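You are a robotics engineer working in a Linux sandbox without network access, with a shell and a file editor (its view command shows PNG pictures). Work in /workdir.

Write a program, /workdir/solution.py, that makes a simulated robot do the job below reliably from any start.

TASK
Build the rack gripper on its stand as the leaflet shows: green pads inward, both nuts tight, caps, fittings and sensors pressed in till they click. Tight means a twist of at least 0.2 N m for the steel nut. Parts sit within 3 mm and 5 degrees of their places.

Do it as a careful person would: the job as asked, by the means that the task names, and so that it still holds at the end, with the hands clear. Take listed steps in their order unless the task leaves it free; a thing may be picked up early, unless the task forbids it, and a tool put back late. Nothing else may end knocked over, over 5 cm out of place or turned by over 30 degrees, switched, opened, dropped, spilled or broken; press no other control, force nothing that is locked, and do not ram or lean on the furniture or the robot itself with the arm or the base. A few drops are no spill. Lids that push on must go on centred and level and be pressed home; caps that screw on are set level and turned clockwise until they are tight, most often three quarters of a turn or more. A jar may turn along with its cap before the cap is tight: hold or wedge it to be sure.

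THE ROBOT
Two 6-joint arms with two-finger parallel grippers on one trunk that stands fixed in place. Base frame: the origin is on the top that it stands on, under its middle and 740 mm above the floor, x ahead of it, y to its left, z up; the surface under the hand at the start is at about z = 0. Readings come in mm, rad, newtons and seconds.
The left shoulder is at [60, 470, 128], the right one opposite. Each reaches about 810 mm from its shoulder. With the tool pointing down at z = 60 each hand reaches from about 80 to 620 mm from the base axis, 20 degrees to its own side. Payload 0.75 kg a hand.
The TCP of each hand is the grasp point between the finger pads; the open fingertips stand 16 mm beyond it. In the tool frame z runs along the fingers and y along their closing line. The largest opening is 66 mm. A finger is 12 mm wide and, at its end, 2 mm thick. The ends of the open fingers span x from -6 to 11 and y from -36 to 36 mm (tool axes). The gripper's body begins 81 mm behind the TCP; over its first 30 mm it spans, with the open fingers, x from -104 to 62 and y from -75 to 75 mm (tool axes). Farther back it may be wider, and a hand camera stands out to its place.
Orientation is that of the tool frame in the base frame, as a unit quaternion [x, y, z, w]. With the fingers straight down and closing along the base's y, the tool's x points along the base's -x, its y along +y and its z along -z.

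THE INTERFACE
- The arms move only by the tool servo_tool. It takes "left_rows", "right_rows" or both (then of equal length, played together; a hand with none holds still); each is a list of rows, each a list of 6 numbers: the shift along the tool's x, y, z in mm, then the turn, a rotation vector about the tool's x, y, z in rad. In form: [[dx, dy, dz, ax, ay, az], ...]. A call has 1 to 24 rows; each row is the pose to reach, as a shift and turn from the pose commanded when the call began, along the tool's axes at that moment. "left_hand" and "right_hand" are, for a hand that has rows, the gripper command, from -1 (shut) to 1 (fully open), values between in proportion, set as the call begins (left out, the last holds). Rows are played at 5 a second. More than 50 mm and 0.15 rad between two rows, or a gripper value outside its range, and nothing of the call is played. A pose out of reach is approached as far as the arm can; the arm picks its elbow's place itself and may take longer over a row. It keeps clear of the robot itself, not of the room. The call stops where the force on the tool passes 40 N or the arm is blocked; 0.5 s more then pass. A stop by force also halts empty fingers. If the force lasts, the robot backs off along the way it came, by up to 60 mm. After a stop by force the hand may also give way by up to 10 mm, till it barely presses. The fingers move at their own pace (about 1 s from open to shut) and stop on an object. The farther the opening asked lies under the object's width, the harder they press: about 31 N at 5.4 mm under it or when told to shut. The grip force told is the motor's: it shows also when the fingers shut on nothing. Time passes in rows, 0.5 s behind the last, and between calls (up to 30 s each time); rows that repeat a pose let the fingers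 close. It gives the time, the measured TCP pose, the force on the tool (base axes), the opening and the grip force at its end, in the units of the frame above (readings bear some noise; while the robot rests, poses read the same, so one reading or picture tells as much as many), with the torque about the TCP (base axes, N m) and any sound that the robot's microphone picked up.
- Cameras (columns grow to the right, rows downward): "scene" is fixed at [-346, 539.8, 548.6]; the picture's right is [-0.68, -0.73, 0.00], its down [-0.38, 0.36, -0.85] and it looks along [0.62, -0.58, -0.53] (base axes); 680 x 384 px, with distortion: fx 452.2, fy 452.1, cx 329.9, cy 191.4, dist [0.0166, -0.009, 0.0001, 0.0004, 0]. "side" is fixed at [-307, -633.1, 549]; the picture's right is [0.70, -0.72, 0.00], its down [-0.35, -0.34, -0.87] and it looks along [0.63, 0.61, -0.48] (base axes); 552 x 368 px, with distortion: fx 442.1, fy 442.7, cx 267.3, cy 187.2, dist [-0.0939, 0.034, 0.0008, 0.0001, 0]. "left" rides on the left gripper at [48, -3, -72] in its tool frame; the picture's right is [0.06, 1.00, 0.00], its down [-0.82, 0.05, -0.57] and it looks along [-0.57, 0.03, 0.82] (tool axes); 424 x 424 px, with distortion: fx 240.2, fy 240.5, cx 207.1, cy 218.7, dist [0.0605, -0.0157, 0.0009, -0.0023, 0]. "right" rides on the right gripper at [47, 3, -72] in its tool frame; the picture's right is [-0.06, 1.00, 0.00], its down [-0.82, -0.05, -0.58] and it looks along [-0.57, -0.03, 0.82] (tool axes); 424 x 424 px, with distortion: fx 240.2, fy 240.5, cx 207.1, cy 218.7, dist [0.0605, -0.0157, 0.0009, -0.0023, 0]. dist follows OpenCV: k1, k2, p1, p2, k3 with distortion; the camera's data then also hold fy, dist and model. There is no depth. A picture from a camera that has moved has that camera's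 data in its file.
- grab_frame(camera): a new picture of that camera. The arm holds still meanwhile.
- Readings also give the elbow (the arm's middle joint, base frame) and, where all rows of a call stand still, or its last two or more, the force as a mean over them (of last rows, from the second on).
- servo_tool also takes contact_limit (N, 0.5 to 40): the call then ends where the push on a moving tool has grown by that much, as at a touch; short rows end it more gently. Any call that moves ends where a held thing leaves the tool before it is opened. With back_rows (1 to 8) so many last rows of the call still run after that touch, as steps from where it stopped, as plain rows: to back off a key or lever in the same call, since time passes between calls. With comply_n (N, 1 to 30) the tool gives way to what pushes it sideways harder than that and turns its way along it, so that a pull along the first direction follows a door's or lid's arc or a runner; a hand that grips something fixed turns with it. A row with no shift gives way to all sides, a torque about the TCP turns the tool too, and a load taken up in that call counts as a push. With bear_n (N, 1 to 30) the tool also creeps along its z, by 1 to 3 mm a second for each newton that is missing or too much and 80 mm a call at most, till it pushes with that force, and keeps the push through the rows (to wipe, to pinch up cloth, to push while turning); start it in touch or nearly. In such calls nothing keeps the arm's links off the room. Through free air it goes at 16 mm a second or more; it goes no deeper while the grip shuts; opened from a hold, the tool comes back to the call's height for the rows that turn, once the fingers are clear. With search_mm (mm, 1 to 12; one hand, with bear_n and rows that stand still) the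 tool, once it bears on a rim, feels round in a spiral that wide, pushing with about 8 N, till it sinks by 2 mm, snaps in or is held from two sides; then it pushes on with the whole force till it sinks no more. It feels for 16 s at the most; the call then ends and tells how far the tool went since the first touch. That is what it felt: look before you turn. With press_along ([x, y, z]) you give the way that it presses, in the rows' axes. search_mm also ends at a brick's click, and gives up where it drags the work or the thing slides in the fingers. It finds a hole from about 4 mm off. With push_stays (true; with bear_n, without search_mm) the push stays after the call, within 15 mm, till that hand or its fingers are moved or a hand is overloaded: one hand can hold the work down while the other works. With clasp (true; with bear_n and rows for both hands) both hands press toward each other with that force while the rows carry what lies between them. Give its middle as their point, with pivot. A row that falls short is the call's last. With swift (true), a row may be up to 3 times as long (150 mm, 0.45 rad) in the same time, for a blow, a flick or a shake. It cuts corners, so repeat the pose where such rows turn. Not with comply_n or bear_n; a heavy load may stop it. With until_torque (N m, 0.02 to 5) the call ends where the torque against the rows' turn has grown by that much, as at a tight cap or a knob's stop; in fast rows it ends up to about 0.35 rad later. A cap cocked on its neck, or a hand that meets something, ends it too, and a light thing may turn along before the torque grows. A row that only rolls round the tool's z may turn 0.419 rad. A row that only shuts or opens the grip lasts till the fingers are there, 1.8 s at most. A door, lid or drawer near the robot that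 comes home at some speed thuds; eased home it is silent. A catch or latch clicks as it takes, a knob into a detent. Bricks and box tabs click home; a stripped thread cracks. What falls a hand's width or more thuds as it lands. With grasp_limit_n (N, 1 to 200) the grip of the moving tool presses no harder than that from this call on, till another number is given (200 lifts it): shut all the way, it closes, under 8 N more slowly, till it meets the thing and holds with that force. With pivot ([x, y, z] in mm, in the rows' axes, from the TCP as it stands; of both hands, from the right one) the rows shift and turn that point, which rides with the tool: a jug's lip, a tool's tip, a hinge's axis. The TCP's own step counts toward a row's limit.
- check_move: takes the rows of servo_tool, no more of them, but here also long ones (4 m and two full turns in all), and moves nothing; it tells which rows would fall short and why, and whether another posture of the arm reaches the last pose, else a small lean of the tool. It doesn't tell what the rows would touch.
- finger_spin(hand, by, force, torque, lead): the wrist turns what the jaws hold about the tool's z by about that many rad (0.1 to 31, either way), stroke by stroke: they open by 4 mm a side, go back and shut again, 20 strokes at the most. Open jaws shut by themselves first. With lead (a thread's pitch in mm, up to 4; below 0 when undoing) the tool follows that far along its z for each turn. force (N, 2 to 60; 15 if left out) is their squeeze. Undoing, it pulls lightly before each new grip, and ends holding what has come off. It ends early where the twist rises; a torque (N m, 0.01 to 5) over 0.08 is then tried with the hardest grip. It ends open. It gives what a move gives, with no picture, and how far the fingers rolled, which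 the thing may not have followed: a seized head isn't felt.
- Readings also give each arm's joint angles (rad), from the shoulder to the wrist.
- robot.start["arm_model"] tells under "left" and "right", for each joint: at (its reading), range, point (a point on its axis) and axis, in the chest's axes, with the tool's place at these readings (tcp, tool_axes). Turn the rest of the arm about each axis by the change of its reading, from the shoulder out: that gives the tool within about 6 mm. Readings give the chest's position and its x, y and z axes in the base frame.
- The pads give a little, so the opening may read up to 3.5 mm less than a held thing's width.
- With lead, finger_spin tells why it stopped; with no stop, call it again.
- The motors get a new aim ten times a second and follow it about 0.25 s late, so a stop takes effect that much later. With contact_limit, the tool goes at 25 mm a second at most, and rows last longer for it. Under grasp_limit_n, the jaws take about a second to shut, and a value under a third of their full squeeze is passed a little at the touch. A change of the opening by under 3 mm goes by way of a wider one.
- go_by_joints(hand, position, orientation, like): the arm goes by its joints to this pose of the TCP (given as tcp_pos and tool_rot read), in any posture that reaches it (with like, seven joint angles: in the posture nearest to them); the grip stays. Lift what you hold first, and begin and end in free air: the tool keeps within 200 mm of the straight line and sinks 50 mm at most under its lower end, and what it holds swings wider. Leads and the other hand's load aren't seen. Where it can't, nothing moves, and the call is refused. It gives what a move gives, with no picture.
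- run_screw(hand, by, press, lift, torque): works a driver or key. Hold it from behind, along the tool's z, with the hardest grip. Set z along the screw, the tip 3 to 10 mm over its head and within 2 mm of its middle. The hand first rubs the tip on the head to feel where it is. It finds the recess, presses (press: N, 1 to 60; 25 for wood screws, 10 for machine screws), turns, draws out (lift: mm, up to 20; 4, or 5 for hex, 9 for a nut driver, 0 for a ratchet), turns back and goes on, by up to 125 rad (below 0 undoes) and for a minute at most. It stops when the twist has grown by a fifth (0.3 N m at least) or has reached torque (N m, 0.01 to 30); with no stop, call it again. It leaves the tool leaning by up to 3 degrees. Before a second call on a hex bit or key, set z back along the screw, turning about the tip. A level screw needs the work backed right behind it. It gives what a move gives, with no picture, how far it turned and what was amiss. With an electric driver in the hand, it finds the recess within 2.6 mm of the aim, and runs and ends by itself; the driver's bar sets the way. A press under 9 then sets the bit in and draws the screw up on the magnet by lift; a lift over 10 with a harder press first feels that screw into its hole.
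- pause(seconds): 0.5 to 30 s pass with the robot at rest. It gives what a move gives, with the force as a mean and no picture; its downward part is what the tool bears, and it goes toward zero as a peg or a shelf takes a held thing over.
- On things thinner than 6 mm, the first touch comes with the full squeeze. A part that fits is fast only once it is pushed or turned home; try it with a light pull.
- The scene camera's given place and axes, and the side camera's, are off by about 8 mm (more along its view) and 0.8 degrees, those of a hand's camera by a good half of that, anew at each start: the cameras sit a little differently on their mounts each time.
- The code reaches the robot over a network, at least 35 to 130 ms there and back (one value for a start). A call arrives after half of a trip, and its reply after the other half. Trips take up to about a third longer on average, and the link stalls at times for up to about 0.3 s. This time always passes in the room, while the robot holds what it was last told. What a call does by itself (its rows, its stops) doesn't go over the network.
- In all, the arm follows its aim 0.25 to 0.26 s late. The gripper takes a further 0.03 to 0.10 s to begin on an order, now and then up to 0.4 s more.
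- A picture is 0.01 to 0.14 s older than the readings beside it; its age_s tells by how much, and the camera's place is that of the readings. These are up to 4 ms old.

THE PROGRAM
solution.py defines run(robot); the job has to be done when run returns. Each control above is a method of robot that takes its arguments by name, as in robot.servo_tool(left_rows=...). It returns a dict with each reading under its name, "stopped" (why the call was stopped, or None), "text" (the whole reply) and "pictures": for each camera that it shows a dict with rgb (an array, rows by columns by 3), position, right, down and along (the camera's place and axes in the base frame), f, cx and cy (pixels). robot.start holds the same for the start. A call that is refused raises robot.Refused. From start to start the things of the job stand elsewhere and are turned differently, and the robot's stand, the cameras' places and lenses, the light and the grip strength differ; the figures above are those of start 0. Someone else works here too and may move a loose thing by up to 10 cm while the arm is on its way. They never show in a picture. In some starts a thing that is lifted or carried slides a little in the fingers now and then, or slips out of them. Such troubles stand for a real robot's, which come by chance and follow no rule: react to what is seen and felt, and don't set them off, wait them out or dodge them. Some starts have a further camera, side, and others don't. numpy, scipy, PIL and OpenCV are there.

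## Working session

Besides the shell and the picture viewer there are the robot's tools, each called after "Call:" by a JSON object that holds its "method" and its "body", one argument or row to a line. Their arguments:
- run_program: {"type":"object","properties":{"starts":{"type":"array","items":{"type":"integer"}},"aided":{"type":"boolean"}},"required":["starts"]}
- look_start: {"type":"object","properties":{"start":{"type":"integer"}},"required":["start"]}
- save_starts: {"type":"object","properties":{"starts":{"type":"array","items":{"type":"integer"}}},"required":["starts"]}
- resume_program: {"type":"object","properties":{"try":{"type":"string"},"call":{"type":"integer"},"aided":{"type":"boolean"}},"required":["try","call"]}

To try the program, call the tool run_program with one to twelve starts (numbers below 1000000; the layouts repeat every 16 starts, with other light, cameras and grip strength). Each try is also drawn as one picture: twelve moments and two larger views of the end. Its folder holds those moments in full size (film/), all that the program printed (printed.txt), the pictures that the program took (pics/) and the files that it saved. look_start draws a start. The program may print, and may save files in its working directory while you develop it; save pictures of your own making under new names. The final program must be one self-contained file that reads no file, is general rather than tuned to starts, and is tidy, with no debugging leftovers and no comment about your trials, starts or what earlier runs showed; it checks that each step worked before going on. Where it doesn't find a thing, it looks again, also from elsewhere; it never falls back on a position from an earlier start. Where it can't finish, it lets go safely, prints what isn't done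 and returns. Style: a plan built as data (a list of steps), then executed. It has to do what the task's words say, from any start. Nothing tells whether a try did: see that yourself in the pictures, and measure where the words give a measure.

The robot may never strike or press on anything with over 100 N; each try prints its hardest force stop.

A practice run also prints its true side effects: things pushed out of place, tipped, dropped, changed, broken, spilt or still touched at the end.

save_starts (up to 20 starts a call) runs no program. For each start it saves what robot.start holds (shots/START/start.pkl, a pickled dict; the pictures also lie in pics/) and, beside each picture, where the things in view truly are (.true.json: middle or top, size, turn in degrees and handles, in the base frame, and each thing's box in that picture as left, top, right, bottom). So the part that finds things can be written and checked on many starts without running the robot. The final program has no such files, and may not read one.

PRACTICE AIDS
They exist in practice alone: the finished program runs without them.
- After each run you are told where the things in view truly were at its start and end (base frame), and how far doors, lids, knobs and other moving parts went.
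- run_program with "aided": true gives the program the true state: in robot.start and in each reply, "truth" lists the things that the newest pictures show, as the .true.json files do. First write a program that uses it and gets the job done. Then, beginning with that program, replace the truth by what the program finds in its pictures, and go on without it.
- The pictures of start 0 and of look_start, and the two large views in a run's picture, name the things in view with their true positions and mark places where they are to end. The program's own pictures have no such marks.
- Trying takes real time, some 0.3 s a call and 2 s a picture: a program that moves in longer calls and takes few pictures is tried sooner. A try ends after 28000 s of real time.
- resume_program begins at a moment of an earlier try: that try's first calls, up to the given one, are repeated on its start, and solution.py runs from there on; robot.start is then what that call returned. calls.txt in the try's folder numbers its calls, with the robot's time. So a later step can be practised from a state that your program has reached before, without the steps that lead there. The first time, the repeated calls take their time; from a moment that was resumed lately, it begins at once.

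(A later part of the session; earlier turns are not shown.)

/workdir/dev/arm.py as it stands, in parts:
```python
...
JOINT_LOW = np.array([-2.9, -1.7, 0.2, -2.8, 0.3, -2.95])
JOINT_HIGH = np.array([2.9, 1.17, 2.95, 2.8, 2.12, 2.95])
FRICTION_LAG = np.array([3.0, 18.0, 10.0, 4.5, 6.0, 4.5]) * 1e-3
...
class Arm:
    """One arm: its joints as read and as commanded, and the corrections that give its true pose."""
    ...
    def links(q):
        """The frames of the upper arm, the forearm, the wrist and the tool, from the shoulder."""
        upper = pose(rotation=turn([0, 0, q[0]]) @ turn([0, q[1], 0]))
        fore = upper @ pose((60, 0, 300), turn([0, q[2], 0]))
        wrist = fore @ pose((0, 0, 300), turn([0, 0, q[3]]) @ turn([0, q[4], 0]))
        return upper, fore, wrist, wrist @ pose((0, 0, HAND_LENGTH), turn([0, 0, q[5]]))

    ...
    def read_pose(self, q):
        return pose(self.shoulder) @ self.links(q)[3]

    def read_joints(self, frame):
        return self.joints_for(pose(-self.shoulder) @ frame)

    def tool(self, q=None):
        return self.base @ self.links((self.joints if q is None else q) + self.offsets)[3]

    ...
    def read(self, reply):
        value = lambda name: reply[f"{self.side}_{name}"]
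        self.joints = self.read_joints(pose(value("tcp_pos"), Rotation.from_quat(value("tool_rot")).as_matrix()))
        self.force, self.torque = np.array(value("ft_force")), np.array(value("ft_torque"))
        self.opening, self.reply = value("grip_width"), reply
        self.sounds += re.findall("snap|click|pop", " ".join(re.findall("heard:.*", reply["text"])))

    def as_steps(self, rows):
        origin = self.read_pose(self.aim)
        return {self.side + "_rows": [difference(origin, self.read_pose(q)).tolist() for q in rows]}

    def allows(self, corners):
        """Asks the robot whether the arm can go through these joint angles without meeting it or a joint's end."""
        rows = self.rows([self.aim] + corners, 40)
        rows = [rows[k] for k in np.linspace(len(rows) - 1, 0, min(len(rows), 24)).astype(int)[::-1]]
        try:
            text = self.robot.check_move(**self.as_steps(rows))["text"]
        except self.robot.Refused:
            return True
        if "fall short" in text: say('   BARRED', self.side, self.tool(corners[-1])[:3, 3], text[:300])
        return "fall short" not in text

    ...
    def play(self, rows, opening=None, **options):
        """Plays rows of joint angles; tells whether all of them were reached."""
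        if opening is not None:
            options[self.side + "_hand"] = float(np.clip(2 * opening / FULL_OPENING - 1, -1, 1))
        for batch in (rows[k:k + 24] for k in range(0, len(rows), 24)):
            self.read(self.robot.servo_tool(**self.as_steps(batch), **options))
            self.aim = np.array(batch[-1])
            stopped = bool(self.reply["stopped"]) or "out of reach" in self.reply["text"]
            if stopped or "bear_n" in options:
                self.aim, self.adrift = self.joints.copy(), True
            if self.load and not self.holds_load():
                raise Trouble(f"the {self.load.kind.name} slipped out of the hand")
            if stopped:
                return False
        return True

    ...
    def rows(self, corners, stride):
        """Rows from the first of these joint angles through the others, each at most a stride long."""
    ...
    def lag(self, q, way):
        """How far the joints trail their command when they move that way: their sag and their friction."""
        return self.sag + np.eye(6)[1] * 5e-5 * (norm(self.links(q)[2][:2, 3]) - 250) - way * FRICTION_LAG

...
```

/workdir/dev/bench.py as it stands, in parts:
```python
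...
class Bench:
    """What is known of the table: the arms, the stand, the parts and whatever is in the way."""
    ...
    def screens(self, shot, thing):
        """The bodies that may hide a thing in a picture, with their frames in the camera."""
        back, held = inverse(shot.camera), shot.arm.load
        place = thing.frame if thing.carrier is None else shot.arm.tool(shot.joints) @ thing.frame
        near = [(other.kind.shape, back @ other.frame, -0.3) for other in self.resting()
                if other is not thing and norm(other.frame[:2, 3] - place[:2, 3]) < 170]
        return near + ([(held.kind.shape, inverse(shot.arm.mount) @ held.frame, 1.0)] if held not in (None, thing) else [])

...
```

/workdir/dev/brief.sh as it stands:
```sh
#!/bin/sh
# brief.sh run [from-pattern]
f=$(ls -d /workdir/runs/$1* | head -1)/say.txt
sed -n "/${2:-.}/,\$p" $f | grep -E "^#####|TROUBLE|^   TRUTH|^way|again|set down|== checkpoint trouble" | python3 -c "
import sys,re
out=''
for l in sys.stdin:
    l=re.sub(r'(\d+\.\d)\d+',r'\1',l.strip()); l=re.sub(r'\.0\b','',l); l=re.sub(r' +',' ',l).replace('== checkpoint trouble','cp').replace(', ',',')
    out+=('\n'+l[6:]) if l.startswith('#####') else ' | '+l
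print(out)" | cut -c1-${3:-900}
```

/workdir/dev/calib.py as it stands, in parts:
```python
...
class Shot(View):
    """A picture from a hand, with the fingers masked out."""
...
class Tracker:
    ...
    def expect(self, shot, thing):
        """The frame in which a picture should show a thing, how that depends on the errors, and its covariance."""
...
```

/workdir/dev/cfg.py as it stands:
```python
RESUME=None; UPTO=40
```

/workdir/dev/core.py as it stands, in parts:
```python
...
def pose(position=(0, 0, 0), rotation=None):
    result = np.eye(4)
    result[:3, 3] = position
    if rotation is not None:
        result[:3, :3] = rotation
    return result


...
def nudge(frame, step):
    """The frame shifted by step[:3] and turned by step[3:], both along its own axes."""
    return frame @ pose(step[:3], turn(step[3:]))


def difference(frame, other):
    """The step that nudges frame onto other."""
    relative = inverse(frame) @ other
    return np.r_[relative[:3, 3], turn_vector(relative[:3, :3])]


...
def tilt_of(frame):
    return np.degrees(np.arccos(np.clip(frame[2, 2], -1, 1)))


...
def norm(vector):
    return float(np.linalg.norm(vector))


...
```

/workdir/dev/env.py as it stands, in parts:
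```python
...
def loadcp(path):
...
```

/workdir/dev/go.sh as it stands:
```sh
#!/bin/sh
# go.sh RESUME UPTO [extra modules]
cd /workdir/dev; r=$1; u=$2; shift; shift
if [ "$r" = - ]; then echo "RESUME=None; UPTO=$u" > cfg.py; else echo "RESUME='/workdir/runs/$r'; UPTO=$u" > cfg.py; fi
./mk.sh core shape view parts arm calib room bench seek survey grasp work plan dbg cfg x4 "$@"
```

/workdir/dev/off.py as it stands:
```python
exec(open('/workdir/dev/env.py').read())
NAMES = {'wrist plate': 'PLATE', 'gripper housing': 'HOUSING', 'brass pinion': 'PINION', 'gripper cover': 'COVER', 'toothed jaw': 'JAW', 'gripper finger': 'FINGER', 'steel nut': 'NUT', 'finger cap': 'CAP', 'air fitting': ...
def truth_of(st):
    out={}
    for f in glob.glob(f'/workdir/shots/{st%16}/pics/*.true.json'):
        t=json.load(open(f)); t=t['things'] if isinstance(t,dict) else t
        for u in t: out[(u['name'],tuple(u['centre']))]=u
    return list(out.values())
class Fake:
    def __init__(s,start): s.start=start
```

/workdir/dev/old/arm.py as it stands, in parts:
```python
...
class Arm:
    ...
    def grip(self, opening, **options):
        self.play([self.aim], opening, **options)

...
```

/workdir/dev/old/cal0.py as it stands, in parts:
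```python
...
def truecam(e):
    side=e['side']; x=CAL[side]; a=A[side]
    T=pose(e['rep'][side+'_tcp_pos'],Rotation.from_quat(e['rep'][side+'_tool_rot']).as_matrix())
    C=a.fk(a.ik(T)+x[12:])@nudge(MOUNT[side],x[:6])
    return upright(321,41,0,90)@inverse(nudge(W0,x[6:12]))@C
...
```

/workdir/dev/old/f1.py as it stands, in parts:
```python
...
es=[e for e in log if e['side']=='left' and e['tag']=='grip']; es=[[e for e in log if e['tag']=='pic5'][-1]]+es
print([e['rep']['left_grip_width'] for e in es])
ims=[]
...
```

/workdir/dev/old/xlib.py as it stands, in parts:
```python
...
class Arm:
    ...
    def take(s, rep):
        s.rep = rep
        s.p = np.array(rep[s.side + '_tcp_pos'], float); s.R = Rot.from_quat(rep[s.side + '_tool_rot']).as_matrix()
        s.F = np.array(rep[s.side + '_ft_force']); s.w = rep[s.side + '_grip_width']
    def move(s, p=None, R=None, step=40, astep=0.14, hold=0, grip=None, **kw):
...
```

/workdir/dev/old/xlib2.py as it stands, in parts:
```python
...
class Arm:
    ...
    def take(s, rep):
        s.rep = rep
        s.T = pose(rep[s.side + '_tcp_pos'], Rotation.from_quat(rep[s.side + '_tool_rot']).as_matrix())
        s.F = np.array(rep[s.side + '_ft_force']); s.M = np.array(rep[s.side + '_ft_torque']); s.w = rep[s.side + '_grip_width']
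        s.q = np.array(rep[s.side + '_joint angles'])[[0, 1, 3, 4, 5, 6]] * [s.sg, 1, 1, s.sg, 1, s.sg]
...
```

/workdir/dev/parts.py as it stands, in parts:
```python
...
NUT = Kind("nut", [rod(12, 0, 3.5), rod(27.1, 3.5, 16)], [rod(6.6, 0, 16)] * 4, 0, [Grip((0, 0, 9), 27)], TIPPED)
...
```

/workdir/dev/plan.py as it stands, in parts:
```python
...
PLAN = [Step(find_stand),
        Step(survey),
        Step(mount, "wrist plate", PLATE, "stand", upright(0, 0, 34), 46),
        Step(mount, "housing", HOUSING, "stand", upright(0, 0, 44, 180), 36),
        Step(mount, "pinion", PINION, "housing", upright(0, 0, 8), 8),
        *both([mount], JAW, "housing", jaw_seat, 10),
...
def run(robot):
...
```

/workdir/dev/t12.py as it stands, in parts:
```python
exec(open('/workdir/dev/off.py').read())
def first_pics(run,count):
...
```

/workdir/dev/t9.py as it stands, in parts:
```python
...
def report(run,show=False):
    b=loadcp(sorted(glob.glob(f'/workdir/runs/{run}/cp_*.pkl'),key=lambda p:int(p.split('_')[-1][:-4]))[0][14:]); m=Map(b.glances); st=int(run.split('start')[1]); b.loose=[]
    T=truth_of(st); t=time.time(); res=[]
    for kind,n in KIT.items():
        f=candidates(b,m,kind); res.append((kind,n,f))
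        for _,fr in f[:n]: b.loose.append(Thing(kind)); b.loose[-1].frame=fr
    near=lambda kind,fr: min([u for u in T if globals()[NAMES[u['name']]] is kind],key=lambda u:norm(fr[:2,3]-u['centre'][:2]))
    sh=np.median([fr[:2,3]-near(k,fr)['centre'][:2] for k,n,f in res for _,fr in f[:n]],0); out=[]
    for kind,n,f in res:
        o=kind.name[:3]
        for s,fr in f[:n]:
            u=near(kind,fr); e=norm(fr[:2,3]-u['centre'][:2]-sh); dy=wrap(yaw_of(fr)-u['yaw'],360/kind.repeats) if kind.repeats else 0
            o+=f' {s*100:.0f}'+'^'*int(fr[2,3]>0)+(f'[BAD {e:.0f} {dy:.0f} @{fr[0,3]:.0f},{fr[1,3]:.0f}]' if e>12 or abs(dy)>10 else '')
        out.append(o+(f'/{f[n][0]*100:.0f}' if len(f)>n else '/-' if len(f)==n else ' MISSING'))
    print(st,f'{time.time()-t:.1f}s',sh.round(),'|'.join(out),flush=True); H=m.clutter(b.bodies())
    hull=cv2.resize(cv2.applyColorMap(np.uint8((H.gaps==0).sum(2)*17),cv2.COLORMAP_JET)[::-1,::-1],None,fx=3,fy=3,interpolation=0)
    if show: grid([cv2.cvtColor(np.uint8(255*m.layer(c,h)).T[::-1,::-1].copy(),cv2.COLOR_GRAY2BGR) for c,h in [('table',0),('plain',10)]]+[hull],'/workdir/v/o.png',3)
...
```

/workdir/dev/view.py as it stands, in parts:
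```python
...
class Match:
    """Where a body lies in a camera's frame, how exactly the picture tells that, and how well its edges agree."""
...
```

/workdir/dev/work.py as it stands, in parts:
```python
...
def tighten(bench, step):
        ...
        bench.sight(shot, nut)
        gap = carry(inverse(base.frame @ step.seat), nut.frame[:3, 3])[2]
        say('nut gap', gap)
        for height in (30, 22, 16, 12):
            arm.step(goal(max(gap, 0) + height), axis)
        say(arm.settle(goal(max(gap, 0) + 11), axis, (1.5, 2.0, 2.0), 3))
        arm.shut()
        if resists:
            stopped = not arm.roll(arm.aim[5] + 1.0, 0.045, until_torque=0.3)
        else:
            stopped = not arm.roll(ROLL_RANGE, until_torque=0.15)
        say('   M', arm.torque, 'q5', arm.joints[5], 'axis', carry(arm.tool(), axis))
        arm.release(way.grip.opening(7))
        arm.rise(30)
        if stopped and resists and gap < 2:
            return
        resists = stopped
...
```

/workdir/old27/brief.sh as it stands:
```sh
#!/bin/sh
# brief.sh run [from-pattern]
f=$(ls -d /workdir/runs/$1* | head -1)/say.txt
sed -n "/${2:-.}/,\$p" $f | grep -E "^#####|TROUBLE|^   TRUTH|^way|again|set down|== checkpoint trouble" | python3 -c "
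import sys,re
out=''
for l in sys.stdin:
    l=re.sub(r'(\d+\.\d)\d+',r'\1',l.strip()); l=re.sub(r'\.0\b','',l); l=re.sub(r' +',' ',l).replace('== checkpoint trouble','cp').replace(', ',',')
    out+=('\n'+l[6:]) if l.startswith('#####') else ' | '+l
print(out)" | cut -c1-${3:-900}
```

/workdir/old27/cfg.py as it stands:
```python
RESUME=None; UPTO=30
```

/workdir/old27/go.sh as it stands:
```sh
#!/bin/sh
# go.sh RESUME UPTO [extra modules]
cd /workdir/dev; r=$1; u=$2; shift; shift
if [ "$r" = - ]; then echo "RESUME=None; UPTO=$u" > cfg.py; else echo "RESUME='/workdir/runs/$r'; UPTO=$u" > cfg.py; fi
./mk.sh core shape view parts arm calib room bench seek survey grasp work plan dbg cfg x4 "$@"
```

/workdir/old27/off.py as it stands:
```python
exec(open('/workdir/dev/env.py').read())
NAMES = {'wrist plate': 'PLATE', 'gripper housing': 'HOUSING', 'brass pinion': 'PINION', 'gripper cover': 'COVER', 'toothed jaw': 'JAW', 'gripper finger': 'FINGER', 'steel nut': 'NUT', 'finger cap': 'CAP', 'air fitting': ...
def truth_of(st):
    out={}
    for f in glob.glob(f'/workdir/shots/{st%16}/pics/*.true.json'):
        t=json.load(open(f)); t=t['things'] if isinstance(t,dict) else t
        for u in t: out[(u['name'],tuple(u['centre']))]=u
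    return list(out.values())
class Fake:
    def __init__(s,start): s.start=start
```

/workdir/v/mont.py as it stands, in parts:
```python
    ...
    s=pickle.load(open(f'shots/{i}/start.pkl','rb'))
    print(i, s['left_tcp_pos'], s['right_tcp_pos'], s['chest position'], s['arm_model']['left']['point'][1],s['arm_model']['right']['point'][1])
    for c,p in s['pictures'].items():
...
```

```bash
cd /workdir/dev; cat > fake.py <<'EOF'
# dry run of the whole plan against an ideal robot and ideal vision: catches plain coding errors
exec(open('/workdir/dev/off.py').read())
import traceback
quiet='-v' not in sys.argv
def say(*a):
    if not quiet or str(a[0]).startswith(('#','way','TROUBLE','again','   SLID')): print(*a)
truth=checkpoint=lambda *a: None
b=loadcp(sys.argv[1]); b.done=PLAN[:2]
class R:
    Refused=KeyError; n=0
    def __init__(s): s.P={a.side:a.read_pose(a.joints) for a in b.arms}; s.w={a.side:66 for a in b.arms}; s.start={}
    def rep(s,text='',stopped=None):
        r=dict(text=text,stopped=stopped); s.n+=1
        for k,P in s.P.items(): r.update({k+'_tcp_pos':P[:3,3],k+'_tool_rot':Rotation.from_matrix(P[:3,:3]).as_quat(),k+'_ft_force':np.zeros(3),k+'_ft_torque':np.zeros(3),k+'_grip_width':s.w[k]})
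        return r
    def servo_tool(s,**o):
        a=[a for a in b.arms if a.side+'_rows' in o][0]; rows=np.array(o[a.side+'_rows']); assert 1<=len(rows)<=24
        F=[pose()]+[nudge(pose(),r) for r in rows]; d=np.array([difference(x,y) for x,y in zip(F,F[1:])])
        assert np.linalg.norm(d[:,:3],axis=1).max()<50 and (np.linalg.norm(d[:,3:],axis=1).max()<0.15 or np.abs(d[:,3:5]).max()<1e-3), d
        q=a.read_joints(nudge(a.read_pose(a.aim),rows[-1])); way=np.sign(q-a.joints)*np.minimum(np.abs(q-a.joints)/FRICTION_LAG,1)
        s.P[a.side]=a.read_pose(q+a.lag(q,way*0.85))
        if a.side+'_hand' in o:
            w=33*(o[a.side+'_hand']+1); s.w[a.side]=w if w>1 else (a.grip.width-1.5 if a.grip else 0)
        return s.rep('heard: snap' if o.get('bear_n',0)==s.click else '', 'torque' if 'until_torque' in o else None)
    click=20
    def pause(s,**o): return s.rep()
    def check_move(s,**o): return s.rep()
    def go_by_joints(s,**o): return s.rep()
r=R(); b.robot=r
for a in b.arms: a.robot=r
class FakeShot:
    def __init__(s,arm): s.arm,s.joints,s.opening=arm,arm.joints.copy(),arm.opening
    camera=Shot.camera
Bench.shoot=lambda s,arm: FakeShot(arm)
def find(s,shot,thing,slack=0.0):
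    seen=s.tracker.expect(shot,thing)[0]; s.screens(shot,thing)
    if thing.kind is NUT and thing in s.built.values(): seen=seen@pose((0,0,-1.0))
    return Match(seen,np.eye(6),0.9,100)
Bench.find=find
Counted=lambda x:x; restore=lambda *a:b; RESUME=True; UPTO=99
t=time.time(); run(r); print(r.n,'calls',time.time()-t)
EOF
timeout 550 python3 fake.py 027_start113/cp_109.pkl 2>&1 | cut -c1-170 | tail -70
```

```text
##### mount: wrist plate
way True left 2.8745004472924185 lean 0.0 yaw -88.74096023015358 [298. 374.   0.] [318.35  47.26  33.99] []
mount: wrist plate: the wrist plate did not go in
TROUBLE the wrist plate did not go in
##### mount: wrist plate
##### mount: wrist plate
way True left 2.6745004472924183 lean 0.0 yaw -88.74096023015358 [110.  60.   0.] [318.35  47.26  33.99] []
##### mount: housing
way True left 2.409052036864235 lean 0.0 yaw 91.25903976984641 [138. 274.   0.] [318.35  47.26  43.99] []
##### mount: pinion
way True right 6.663132454508887 lean 19.999999999999993 yaw -88.73992192086322 [ 546. -236.    0.] [318.35  47.26  51.99] []
mount: pinion: the pinion did not go in
TROUBLE the pinion did not go in
##### mount: pinion
##### mount: pinion
way True left 2.360910834429786 lean 0.0 yaw -88.74096023015358 [110.  40.   0.] [318.35  47.26  51.99] []
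##### mount: left jaw
way True left 2.3421655275568654 lean 0.0 yaw 91.25903976984642 [179.8   45.38   0.  ] [317.83  70.76  51.99] []
##### mount: right jaw
way True right 2.490540660790912 lean 0.0 yaw 91.25903976984642 [ 236.86 -177.72    0.  ] [318.86  23.77  51.99] []
##### centre: left jaw
Traceback (most recent call last):
  File "/workdir/dev/fake.py", line 41, in <module>
    t=time.time(); run(r); print(r.n,'calls',time.time()-t)
                   ~~~^^^
  File "<string>", line 80, in run
  File "<string>", line 311, in centre
  File "<string>", line 23, in hover
  File "<string>", line 162, in travel
  File "<string>", line 167, in move
  File "<string>", line 192, in follow
  File "<string>", line 116, in play
  File "/workdir/dev/fake.py", line 19, in servo_tool
    assert np.linalg.norm(d[:,:3],axis=1).max()<50 and (np.linalg.norm(d[:,3:],axis=1).max()<0.15 or np.abs(d[:,3:5]).max()<1e-3), d
           ^^^^^^^^^^^^^^^^^^^^^^^^^^^^^^^^^^^^^^^^^^^^^^^^^^^^^^^^^^^^^^^^^^^^^^^^^^^^^^^^^^^^^^^^^^^^^^^^^^^^^^^^^^^^^^^^^^^^^^
AssertionError: [[  -6.59    0.58    0.53   -0.01   -0.03   -0.13]
 [  -6.64    0.17    0.54   -0.01   -0.03   -0.13]
 [  -6.66   -0.25    0.54   -0.     -0.03   -0.14]
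 [  -6.65   -0.67    0.55   -0.     -0.03   -0.13]
 [  -6.61   -1.1     0.56    0.     -0.03   -0.13]
 [  -6.55   -1.52    0.56    0.     -0.03   -0.14]
 [  -6.46   -1.93    0.57    0.     -0.03   -0.14]
 [  -6.35   -2.34    0.58    0.01   -0.03   -0.14]
 [  -6.21   -2.75    0.59    0.01   -0.03   -0.14]
 [  -6.03   -3.14    0.6     0.01   -0.03   -0.14]
 [  -5.84   -3.53    0.61    0.01   -0.03   -0.14]
 [  -5.62   -3.9     0.62    0.01   -0.03   -0.14]
 [  -5.38   -4.27    0.63    0.01   -0.03   -0.14]
 [  -5.12   -4.61    0.64    0.01   -0.02   -0.14]
 [  -4.82   -4.94    0.66    0.02   -0.02   -0.14]
 [  -4.51   -5.25    0.67    0.02   -0.02   -0.14]
 [  -4.18   -5.54    0.68    0.02   -0.02   -0.14]
 [  -3.84   -5.81    0.7     0.02   -0.02   -0.14]
 [  -3.47   -6.06    0.71    0.02   -0.02   -0.14]
 [  -3.09   -6.29    0.73    0.02   -0.02   -0.14]
 [-144.95   30.79  -65.78   -0.17   -0.82   -0.  ]
 [  27.53   -5.77   -2.54    0.03    0.13    0.  ]
 [  27.62   -5.78   -2.44    0.03    0.13    0.  ]
 [  27.68   -5.78   -2.32    0.03    0.13    0.  ]]
```

```bash
cd /workdir/dev; cat > /tmp/dbg1.py <<'EOF'
src=open('/workdir/dev/fake.py').read().replace("t=time.time(); run(r)","""
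_f=Arm.follow
def follow(s,legs,opening=None):
    for c,_ in legs:
        for q in c:
            if (q<JOINT_LOW-0.04).any() or (q>JOINT_HIGH+0.04).any(): print('OUT',s.side,q,s.tool(q)[:3,3], 180-tilt_of(s.tool(q)))
    return _f(s,legs,opening)
Arm.follow=follow
t=time.time(); run(r)""")
exec(src)
EOF
timeout 550 python3 /tmp/dbg1.py 027_start113/cp_109.pkl 2>&1 | grep -E "OUT|###" | cut -c1-170 | tail -20
```

```text
##### mount: wrist plate
##### mount: wrist plate
##### mount: wrist plate
##### mount: housing
##### mount: pinion
##### mount: pinion
##### mount: pinion
##### mount: left jaw
##### mount: right jaw
##### centre: left jaw
OUT left [ 2.78 -0.38  1.92  0.15  2.66 -2.93] [ -3.55 476.22 350.15] 62.60142797227948
```

```bash
cd /workdir/dev; sed -i "s/: print('OUT',s.side,q,s.tool(q)\[:3,3\], 180-tilt_of(s.tool(q)))/: print('OUT',s.side,s.joints,[[(q,s.tool(q)[:3,3].round(),round(180-tilt_of(s.tool(q)))) for q in (c if len(c)<3 else [c[0],c[-1]])] for c,_ in legs])/" /tmp/dbg1.py; timeout 550 python3 /tmp/dbg1.py 027_start113/cp_109.pkl 2>&1 | grep -E "OUT" | sed 's/array//g' | cut -c1-900 | tail -3
```

```text
OUT left [ 2.78 -0.38  1.92  0.15  2.66 -2.93] [[(([ 2.78, -0.38,  1.92,  0.15,  2.66, -2.93]), ([ -4., 476., 350.]), 63)], [(([-0.98,  0.3 ,  0.74, -0.02,  2.07,  0.62]), ([292., 137., 350.]), 0)], [(([-0.98,  0.27,  0.85, -0.02,  1.98,  0.62]), ([294., 134., 331.]), 0), (([-0.98,  0.32,  1.36, -0.02,  1.42,  0.62]), ([317., 101., 162.]), 0)]]
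```

```bash
cd /workdir/dev; cat > /tmp/dbg1.py <<'EOF'
src=open('/workdir/dev/fake.py').read().replace("t=time.time(); run(r)","""
_f=Arm.follow
def follow(s,legs,opening=None):
    j=s.joints.copy(); ok=_f(s,legs,opening); print('F',s.side,j,[c[-1] for c,_ in legs],s.joints,s.tool()[:3,3])
    return ok
Arm.follow=follow
t=time.time(); run(r)""")
exec(src)
EOF
timeout 550 python3 /tmp/dbg1.py 027_start113/cp_109.pkl 2>&1 | grep -E "^F left|^##" | sed 's/array//g' | cut -c1-330 | tail -7
```

```text
##### mount: left jaw
F left [-1.04  0.53  1.16 -0.03  1.44  0.56] [([-1.04,  0.53,  1.16, -0.03,  1.44,  0.56]), ([-1.31,  0.44,  1.31, -0.02,  1.36, -0.  ]), ([-1.31,  0.45,  1.34, -0.02,  1.32, -0.  ])] [-1.31  0.47  1.36 -0.02  1.31  0.  ] [190.45  14.4   92.89]
F left [-1.31  0.49  1.43 -0.01  1.18 -0.01] [([-1.31,  0.42,  1.24, -0.01,  1.44, -0.  ]), ([-0.97,  0.31,  1.42, -0.02,  1.38, -2.51]), ([-0.97,  0.33,  1.48, -0.02,  1.31, -2.51])] [-0.98  0.35  1.49 -0.02  1.3  -2.51] [314.62 108.09 110.1 ]
F left [-0.97  0.39  1.58 -0.02  1.16 -2.52] [([-0.97,  0.33,  1.48, -0.02,  1.32, -2.52])] [-0.97  0.32  1.48 -0.02  1.32 -2.52] [314.42 110.39 124.73]
##### mount: right jaw
F left [-0.97  0.32  1.48 -0.02  1.32 -2.52] [([-0.97,  0.33,  0.98, -0.02,  1.81, -2.52]), ([-0.36, -0.51,  1.91, -0.02,  1.7 ,  0.04]), ([-0.36, -0.51,  1.91, -0.02,  1.7 ,  0.04])] [ 2.78 -0.38  1.92  0.15  2.66 -2.93] [ -3.55 476.22 350.15]
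##### centre: left jaw
```

```bash
cd /workdir/dev; python3 - <<'EOF'
s=open('fake.py').read()
s=s.replace("""; way=np.sign(q-a.joints)*np.minimum(np.abs(q-a.joints)/FRICTION_LAG,1)
        s.P[a.side]=a.read_pose(q+a.lag(q,way*0.85))""","""; q=q+np.array([0,5e-5*(norm(a.links(q)[2][:2,3])-250),1.5e-3,0,2.5e-3,0])
        s.P[a.side]=a.read_pose(np.clip(a.joints,q-0.9*FRICTION_LAG,q+0.9*FRICTION_LAG))""")
open('fake.py','w').write(s)
EOF
timeout 570 python3 fake.py 027_start113/cp_109.pkl 2>&1 | cut -c1-150 | tail -70
```

```text
##### mount: wrist plate
way True left 2.8745004472924185 lean 0.0 yaw -88.74096023015358 [298. 374.   0.] [318.35  47.26  33.99] []
##### mount: housing
way True left 2.409052036864235 lean 0.0 yaw 91.25903976984641 [138. 274.   0.] [318.35  47.26  43.99] []
##### mount: pinion
way True right 6.663132454508887 lean 19.999999999999993 yaw -88.73992192086322 [ 546. -236.    0.] [318.35  47.26  51.99] []
##### mount: left jaw
way True left 2.5421655275568655 lean 0.0 yaw 91.25903976984642 [179.8   45.38   0.  ] [317.83  70.76  51.99] []
##### mount: right jaw
way True right 2.490540660790912 lean 0.0 yaw 91.25903976984642 [ 236.86 -177.72    0.  ] [318.86  23.77  51.99] []
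##### centre: left jaw
##### centre: right jaw
##### mount: cover
way True left 3.4166667869170597 lean 0.0 yaw -88.74096023015358 [390. 230.   0.] [318.35  47.26  61.99] []
##### start on its stud: left nut
way True left 4.261283756997223 lean 0.0 yaw -88.74096023015358 [102. -38.   0.] [317.73  75.26  69.99] []
##### tighten: left nut
##### start on its stud: right nut
way True right 4.697561837245881 lean 0.0 yaw 91.25928340971592 [ 450. -418.    0.] [318.96  19.27  69.99] []
##### tighten: right nut
##### mount: left finger
way False right 9.09581370617252 lean 0.0 yaw 0.0 [ 450.73 -147.04    0.  ] [150.  20.   0.] []
way True left 4.095813706172519 lean 0.0 yaw 91.26016457532951 [150.  20.   0.] [316.83 115.75  73.5 ] []
##### mount: right finger
way True right 4.769181480217124 lean 2.4148365394514667e-06 yaw -88.73983542467049 [ 112.8  -274.68    0.  ] [319.84 -21.21  73.5 ] []
##### plug in: left cap
way True left 6.751425279759746 lean 19.999999999999993 yaw 91.26124338789447 [460.  10.   0.] [317.02 107.25  83.5 ] []
plug in: left cap: the cap did not go in
TROUBLE the cap did not go in
##### plug in: left cap
##### plug in: left cap
way True left 6.551425279759748 lean 19.999999999999993 yaw 91.26124338789447 [150.  40.   0.] [317.02 107.25  83.5 ] []
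##### press home: left cap
##### plug in: right cap
way False right 10.398120776771153 lean 0.0 yaw 0.0 [ 436. -274.    0.] [110. -60.   0.] []
way True left 6.398120776771154 lean 19.999999999999993 yaw -88.74091423730711 [110. -60.   0.] [319.66 -12.72  83.5 ] []
##### press home: right cap
##### centre: left jaw
##### centre: right jaw
##### plug in: left fitting
way True left 3.004282694545843 lean 10.000000000000012 yaw 1.2601664635783991 [432.  64.   0.] [274.81 116.33  48.  ] []
##### press home: left fitting
##### plug in: right fitting
way True right 3.204282694545846 lean 10.000000000000012 yaw 1.2601664635783991 [ 396. -272.    0.] [277.89 -23.64  48.  ] []
##### press home: right fitting
##### plug in: left sensor
way True left 10.688095434972782 lean 29.999999999999993 yaw 1.26015879234984 [420. -84.   0.] [358.79 118.18  46.  ] []
##### press home: left sensor
##### plug in: right sensor
way True right 5.3784297034636195 lean 10.000000000000012 yaw 166.26030129083426 [ 316. -406.    0.] [361.87 -21.79  46.  ] []
##### press home: right sensor
The gripper is built.
828 calls 85.84189057350159
```

```bash
cd /workdir/dev; sed -i 's/f=candidates(b,m,kind); res/f=candidates(b,m,LOOKS[kind][:1],least=0.25); res/' t9.py; timeout 500 python3 t9.py 027_start113 027_start117 027_start121 027_start122 027_start124 2>&1 | cut -c1-260; ./go.sh - 2
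```

```text
113 12.3s [5. 8.] hou 71/-|wri 88/-|cov 93/40|sen 97 91/47|pin 74/33|cap 85 81/-|fit 96 94/-|jaw 86 83/63|nut 93 90/74|fin 89 75/59
117 11.5s [-3. -0.] hou 72/32|wri 87/-|cov 90/39|sen 94 93/34|pin 57/27|cap 87 84/-|fit 92 85/-|jaw 83 79/50|nut 92 85/70|fin 82 77/60
121 11.2s [-5. -2.] hou 74/43|wri 85/-|cov 90/35|sen 96 95/33|pin 83/27|cap 84 82/-|fit 94 94/-|jaw 83 82/65|nut 92 92/70|fin 85 80/62
122 10.0s [ 0. -2.] hou 57/32|wri 77/-|cov 88/34|sen 97 92/57|pin 88/41|cap 89 87/-|fit 95 80/-|jaw 75 57/49|nut 96 93/68|fin 85 83/54
124 11.2s [-2.  1.] hou 72/32|wri 85/-|cov 94/51|sen 89 87/47|pin 75/40|cap 87 85/-|fit 97 93/-|jaw 86 83/62|nut 87 86/64|fin 81 78/66
2063 /workdir/solution.py
```

Call:
{"method": "run_program", "body": {
  "starts": [115,116],
  "aided": true
}}

```text
start 115: the program ran to its end; ended at 205 s after 163 calls; force stops 0; side effects: none; picture: runs/028_start115/film.png
truly, at the start (base frame, mm): wrist plate middle [452.0, 205.0, 5.0], turned 47.0 degrees; gripper housing middle [273.0, 263.0, 9.0], turned 56.0 degrees; brass pinion middle [80.0, -139.0, 11.0], turned 50.0 degrees; gripper cover middle [422.0, 343.0, 4.0], turned -73.0 degrees; toothed jaw middle [218.0, -92.0, 21.0], turned -58.0 degrees; gripper finger middle [344.0, -486.0, 40.0], turned -3.0 degrees; toothed jaw middle [324.0, -217.0, 21.0], turned -105.0 degrees; gripper finger middle [455.0, -349.0, 40.0], turned -163.0 degrees; steel nut middle [160.0, -336.0, 8.0], turned -165.0 degrees; finger cap middle [296.0, 121.0, 8.0], turned -91.0 degrees; air fitting middle [487.0, -181.0, 14.0], turned -8.0 degrees; jaw sensor middle [508.0, 6.0, 20.0], turned 27.0 degrees; steel nut middle [384.0, -362.0, 8.0], turned 124.0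 degrees; finger cap middle [254.0, 31.0, 8.0], turned -148.0 degrees; air fitting middle [230.0, -236.0, 14.0], turned 152.0 degrees; jaw sensor middle [307.0, -381.0, 20.0], turned 99.0 degrees
truly, at the end (base frame, mm): wrist plate middle [452.0, 205.0, 5.0], turned 47.0 degrees; gripper housing middle [273.0, 263.0, 9.0], turned 56.0 degrees; brass pinion middle [80.0, -139.0, 11.0], turned 50.0 degrees; gripper cover middle [422.0, 343.0, 4.0], turned -73.0 degrees; toothed jaw middle [218.0, -92.0, 21.0], turned -58.0 degrees; gripper finger middle [344.0, -486.0, 40.0], turned -3.0 degrees; toothed jaw middle [324.0, -217.0, 21.0], turned -105.0 degrees; gripper finger middle [455.0, -349.0, 40.0], turned -163.0 degrees; steel nut middle [160.0, -336.0, 8.0], turned -165.0 degrees; finger cap middle [296.0, 121.0, 8.0], turned -91.0 degrees; air fitting middle [487.0, -181.0, 14.0], turned -8.0 degrees; jaw sensor middle [508.0, 6.0, 20.0], turned 27.0 degrees; steel nut middle [384.0, -362.0, 8.0], turned 124.0 degrees; finger cap middle [254.0, 31.0, 8.0], turned -148.0 degrees; air fitting middle [230.0, -236.0, 14.0], turned 152.0 degrees; jaw sensor middle [307.0, -381.0, 20.0], turned 99.0 degrees
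The gripper is built.

start 116: the program ran to its end; ended at 206 s after 163 calls; force stops 0; side effects: none; picture: runs/028_start116/film.png
truly, at the start (base frame, mm): wrist plate middle [431.0, 164.0, 5.0], turned -92.0 degrees; gripper housing middle [108.0, 278.0, 9.0], turned 70.0 degrees; brass pinion middle [421.0, -182.0, 11.0], turned 99.0 degrees; gripper cover middle [311.0, 202.0, 4.0], turned -146.0 degrees; toothed jaw middle [170.0, -214.0, 21.0], turned 27.0 degrees; gripper finger middle [425.0, -19.0, 40.0], turned 93.0 degrees; toothed jaw middle [296.0, -249.0, 21.0], turned -94.0 degrees; gripper finger middle [449.0, -354.0, 40.0], turned 1.0 degrees; steel nut middle [273.0, -437.0, 8.0], turned 45.0 degrees; finger cap middle [184.0, -9.0, 8.0], turned -97.0 degrees; air fitting middle [553.0, -346.0, 14.0], turned -30.0 degrees; jaw sensor middle [411.0, -129.0, 20.0], turned -173.0 degrees; steel nut middle [137.0, -348.0, 8.0], turned 136.0 degrees; finger cap middle [413.0, -288.0, 8.0], turned -3.0 degrees; air fitting middle [395.0, 199.0, 14.0], turned -30.0 degrees; jaw sensor middle [481.0, -297.0, 20.0], turned -114.0 degrees
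truly, at the end (base frame, mm): wrist plate middle [431.0, 164.0, 5.0], turned -92.0 degrees; gripper housing middle [108.0, 278.0, 9.0], turned 70.0 degrees; brass pinion middle [421.0, -182.0, 11.0], turned 99.0 degrees; gripper cover middle [311.0, 202.0, 4.0], turned -146.0 degrees; toothed jaw middle [170.0, -214.0, 21.0], turned 27.0 degrees; gripper finger middle [425.0, -19.0, 40.0], turned 93.0 degrees; toothed jaw middle [296.0, -249.0, 21.0], turned -94.0 degrees; gripper finger middle [449.0, -354.0, 40.0], turned 1.0 degrees; steel nut middle [273.0, -437.0, 8.0], turned 45.0 degrees; finger cap middle [184.0, -9.0, 8.0], turned -97.0 degrees; air fitting middle [553.0, -346.0, 14.0], turned -30.0 degrees; jaw sensor middle [411.0, -129.0, 20.0], turned -173.0 degrees; steel nut middle [137.0, -348.0, 8.0], turned 136.0 degrees; finger cap middle [413.0, -288.0, 8.0], turned -3.0 degrees; air fitting middle [395.0, 199.0, 14.0], turned -30.0 degrees; jaw sensor middle [481.0, -297.0, 20.0], turned -114.0 degrees
The gripper is built.
```

```bash
cd /workdir; for s in 115 116; do grep -E "^stand|^found|BARRED|TROUBLE" runs/028_start$s/say.txt | sed 's/\([0-9]\.[0-9][0-9]\)[0-9]*/\1/g' | cut -c1-200 | tr '\n' ';'; echo; done; cd dev; sed -i 's/^##### /#####/; s/grep -E "^#####|TROUBLE|^   TRUTH|^way|again|set down|== checkpoint trouble"/grep -E "^#####|^TROUBLE|^   TRUTH|^way|^again|^identified|^   set down|== checkpoint trouble|^   SLID|^   swivel|^   BARRED"/' brief.sh; ./go.sh - 99
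```

```text
stand 0.85 0.70 498 [374.41 -12.4   -2.88] 90.20;   BARRED right [332.51 -29.45 200.  ] right hand would fall short: row 21, 22, 23, 24 (row 21: joint 6 at its end (1 is at the shoulder); short by 1.0 mm and 1.29 rad; another posture of the arm reac;   BARRED right [332.51 -29.45 200.  ] right hand would fall short: row 21, 22, 23, 24 (row 21: joint 6 at its end (1 is at the shoulder); short by 1.0 mm and 1.29 rad; another posture of the arm reac;   BARRED right [332.51 -29.45 200.  ] right hand would fall short: row 21, 22, 23, 24 (row 21: joint 6 at its end (1 is at the shoulder); short by 1.0 mm and 1.16 rad; another posture of the arm reac;   BARRED right [332.51 -29.45 200.  ] right hand would fall short: row 21, 22, 23, 24 (row 21: joint 6 at its end (1 is at the shoulder); short by 1.0 mm and 1.18 rad; another posture of the arm reac;   BARRED right [ 225. -230.  280.] right hand would fall short: row 23, 24 (row 23: joint 6 at its end (1 is at the shoulder); short by 1.0 mm and 2.28 rad; another posture of the arm reaches the las;   BARRED right [ 225. -230.  280.] right hand would fall short: row 23, 24 (row 23: joint 6 at its end (1 is at the shoulder); short by 1.0 mm and 2.28 rad; another posture of the arm reaches the las;   BARRED right [ 225. -230.  280.] right hand would fall short: row 23, 24 (row 23: joint 6 at its end (1 is at the shoulder); short by 1.0 mm and 2.33 rad; another posture of the arm reaches the las;   BARRED right [ 225. -230.  280.] right hand would fall short: row 23, 24 (row 23: joint 6 at its end (1 is at the shoulder); short by 1.0 mm and 2.33 rad; another posture of the arm reaches the las;found housing 0.74 [274. 266.   0.] 54.0;found wrist plate 0.85 [450. 206.   0.] 48.00;found cover 0.89 [422. 342.   0.] 108.0;found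 sensor 0.97 [ 310. -380.    0.] 0.0;found sensor 0.64 [506.   8.   0.] 0.0;found pinion 0.72 [  82. -140.    0.] 0.0;found cap 0.88 [294. 120.   0.] 0.0;found cap 0.87 [252.  30.   0.] 0.0;found fitting 0.95 [ 488. -178.    0.] 0.0;found fitting 0.82 [ 232. -236.    0.] 0.0;found jaw 0.84 [ 324.86 -213.72    0.  ] -102.00;found jaw 0.81 [217.5  -93.42   0.  ] -59.99;found nut 0.92 [ 162. -338.    0.] 0.0;found nut 0.9 [ 386. -362.    0.] 0.0;found finger 0.83 [ 349. -486.    0.] 0.0;found finger 0.77 [ 459.15 -347.46    0.  ] -167.99;
stand 0.95 0.68 523 [303.36 -20.5   -0.46] 89.91;   BARRED right [290.52  -6.09 200.  ] right hand would fall short: row 21, 22, 23, 24 (row 21: joint 6 at its end (1 is at the shoulder); short by 1.0 mm and 1.20 rad; another posture of the arm reac;   BARRED right [290.52  -6.09 200.  ] right hand would fall short: row 21, 22, 23, 24 (row 21: joint 6 at its end (1 is at the shoulder); short by 2.0 mm and 1.20 rad; another posture of the arm reac;   BARRED right [290.52  -6.09 200.  ] right hand would fall short: row 20, 21, 22, 23, 24 (row 20: joint 6 at its end (1 is at the shoulder); short by 2.0 mm and 1.22 rad; another posture of the arm ;   BARRED right [290.52  -6.09 200.  ] right hand would fall short: row 20, 21, 22, 23, 24 (row 20: joint 6 at its end (1 is at the shoulder); short by 3.0 mm and 1.22 rad; another posture of the arm ;   BARRED right [ 225. -230.  280.] right hand would fall short: row 23, 24 (row 23: joint 6 at its end (1 is at the shoulder); short by 1.0 mm and 2.19 rad; another posture of the arm reaches the las;   BARRED right [ 225. -230.  280.] right hand would fall short: row 23, 24 (row 23: joint 6 at its end (1 is at the shoulder); short by 1.0 mm and 2.19 rad; another posture of the arm reaches the las;   BARRED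 right [ 225. -230.  280.] right hand would fall short: row 23, 24 (row 23: joint 6 at its end (1 is at the shoulder); short by 2.0 mm and 2.25 rad; another posture of the arm reaches the las;   BARRED right [ 225. -230.  280.] right hand would fall short: row 23, 24 (row 23: joint 6 at its end (1 is at the shoulder); short by 1.0 mm and 2.25 rad; another posture of the arm reaches the las;found housing 0.64 [102. 282.   0.] 72.0;found wrist plate 0.69 [426. 166.   0.] 84.0;found cover 0.77 [306. 202.   0.] 36.0;found sensor 0.98 [ 480. -292.    0.] 0.0;found sensor 0.91 [ 410. -124.    0.] 0.0;found pinion 0.84 [ 420. -178.    0.] 0.0;found cap 0.86 [182.  -8.   0.] 0.0;found cap 0.83 [ 412. -284.    0.] 0.0;found fitting 0.96 [ 552. -340.    0.] 0.0;found fitting 0.6 [390. 202.   0.] 0.0;found jaw 0.79 [ 294. -245.    0.] -90.00;found jaw 0.77 [ 171.85 -211.42    0.  ] 24.00;found nut 0.92 [ 138. -346.    0.] 0.0;found nut 0.89 [ 272. -434.    0.] 0.0;found finger 0.82 [422. -15.   0.] 90.0;found finger 0.78 [ 448.96 -349.27    0.  ] 6.00;
2063 /workdir/solution.py
```

```bash
cd /workdir/dev; python3 - <<'EOF'
s=open('arm.py').read()
s=s.replace('''        origin = self.read_pose(self.aim)
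        return {self.side + "_rows": [difference(origin, self.read_pose(q)).tolist() for q in rows]}
''','''        origin = self.read_pose(self.aim)
        return np.array([difference(origin, self.read_pose(q)) for q in rows])
''')
s=s.replace('''        rows = [rows[k] for k in np.linspace(len(rows) - 1, 0, min(len(rows), 24)).astype(int)[::-1]]
        try:
            text = self.robot.check_move(**self.as_steps(rows))["text"]
''','''        steps = self.as_steps([rows[k] for k in np.linspace(len(rows) - 1, 0, min(len(rows), 24)).astype(int)[::-1]])
        for before, step in zip(steps, steps[1:]):
            if norm(step[3:] - before[3:]) > np.pi:
                step[3:] *= 1 - 2 * np.pi / norm(step[3:])
        try:
            text = self.robot.check_move(**{self.side + "_rows": steps.tolist()})["text"]
''')
s=s.replace('''self.robot.servo_tool(**self.as_steps(batch), **options)''','''self.robot.servo_tool(**{self.side + "_rows": self.as_steps(batch).tolist()}, **options)''')
s=s.replace("text[:300])","text[:150], text[-100:])")
open('arm.py','w').write(s)
EOF
./go.sh - 99; timeout 100 python3 fake.py 027_start113/cp_109.pkl 2>&1 | tail -2
```

```text
2066 /workdir/solution.py
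The gripper is built.
828 calls 95.67642974853516
```

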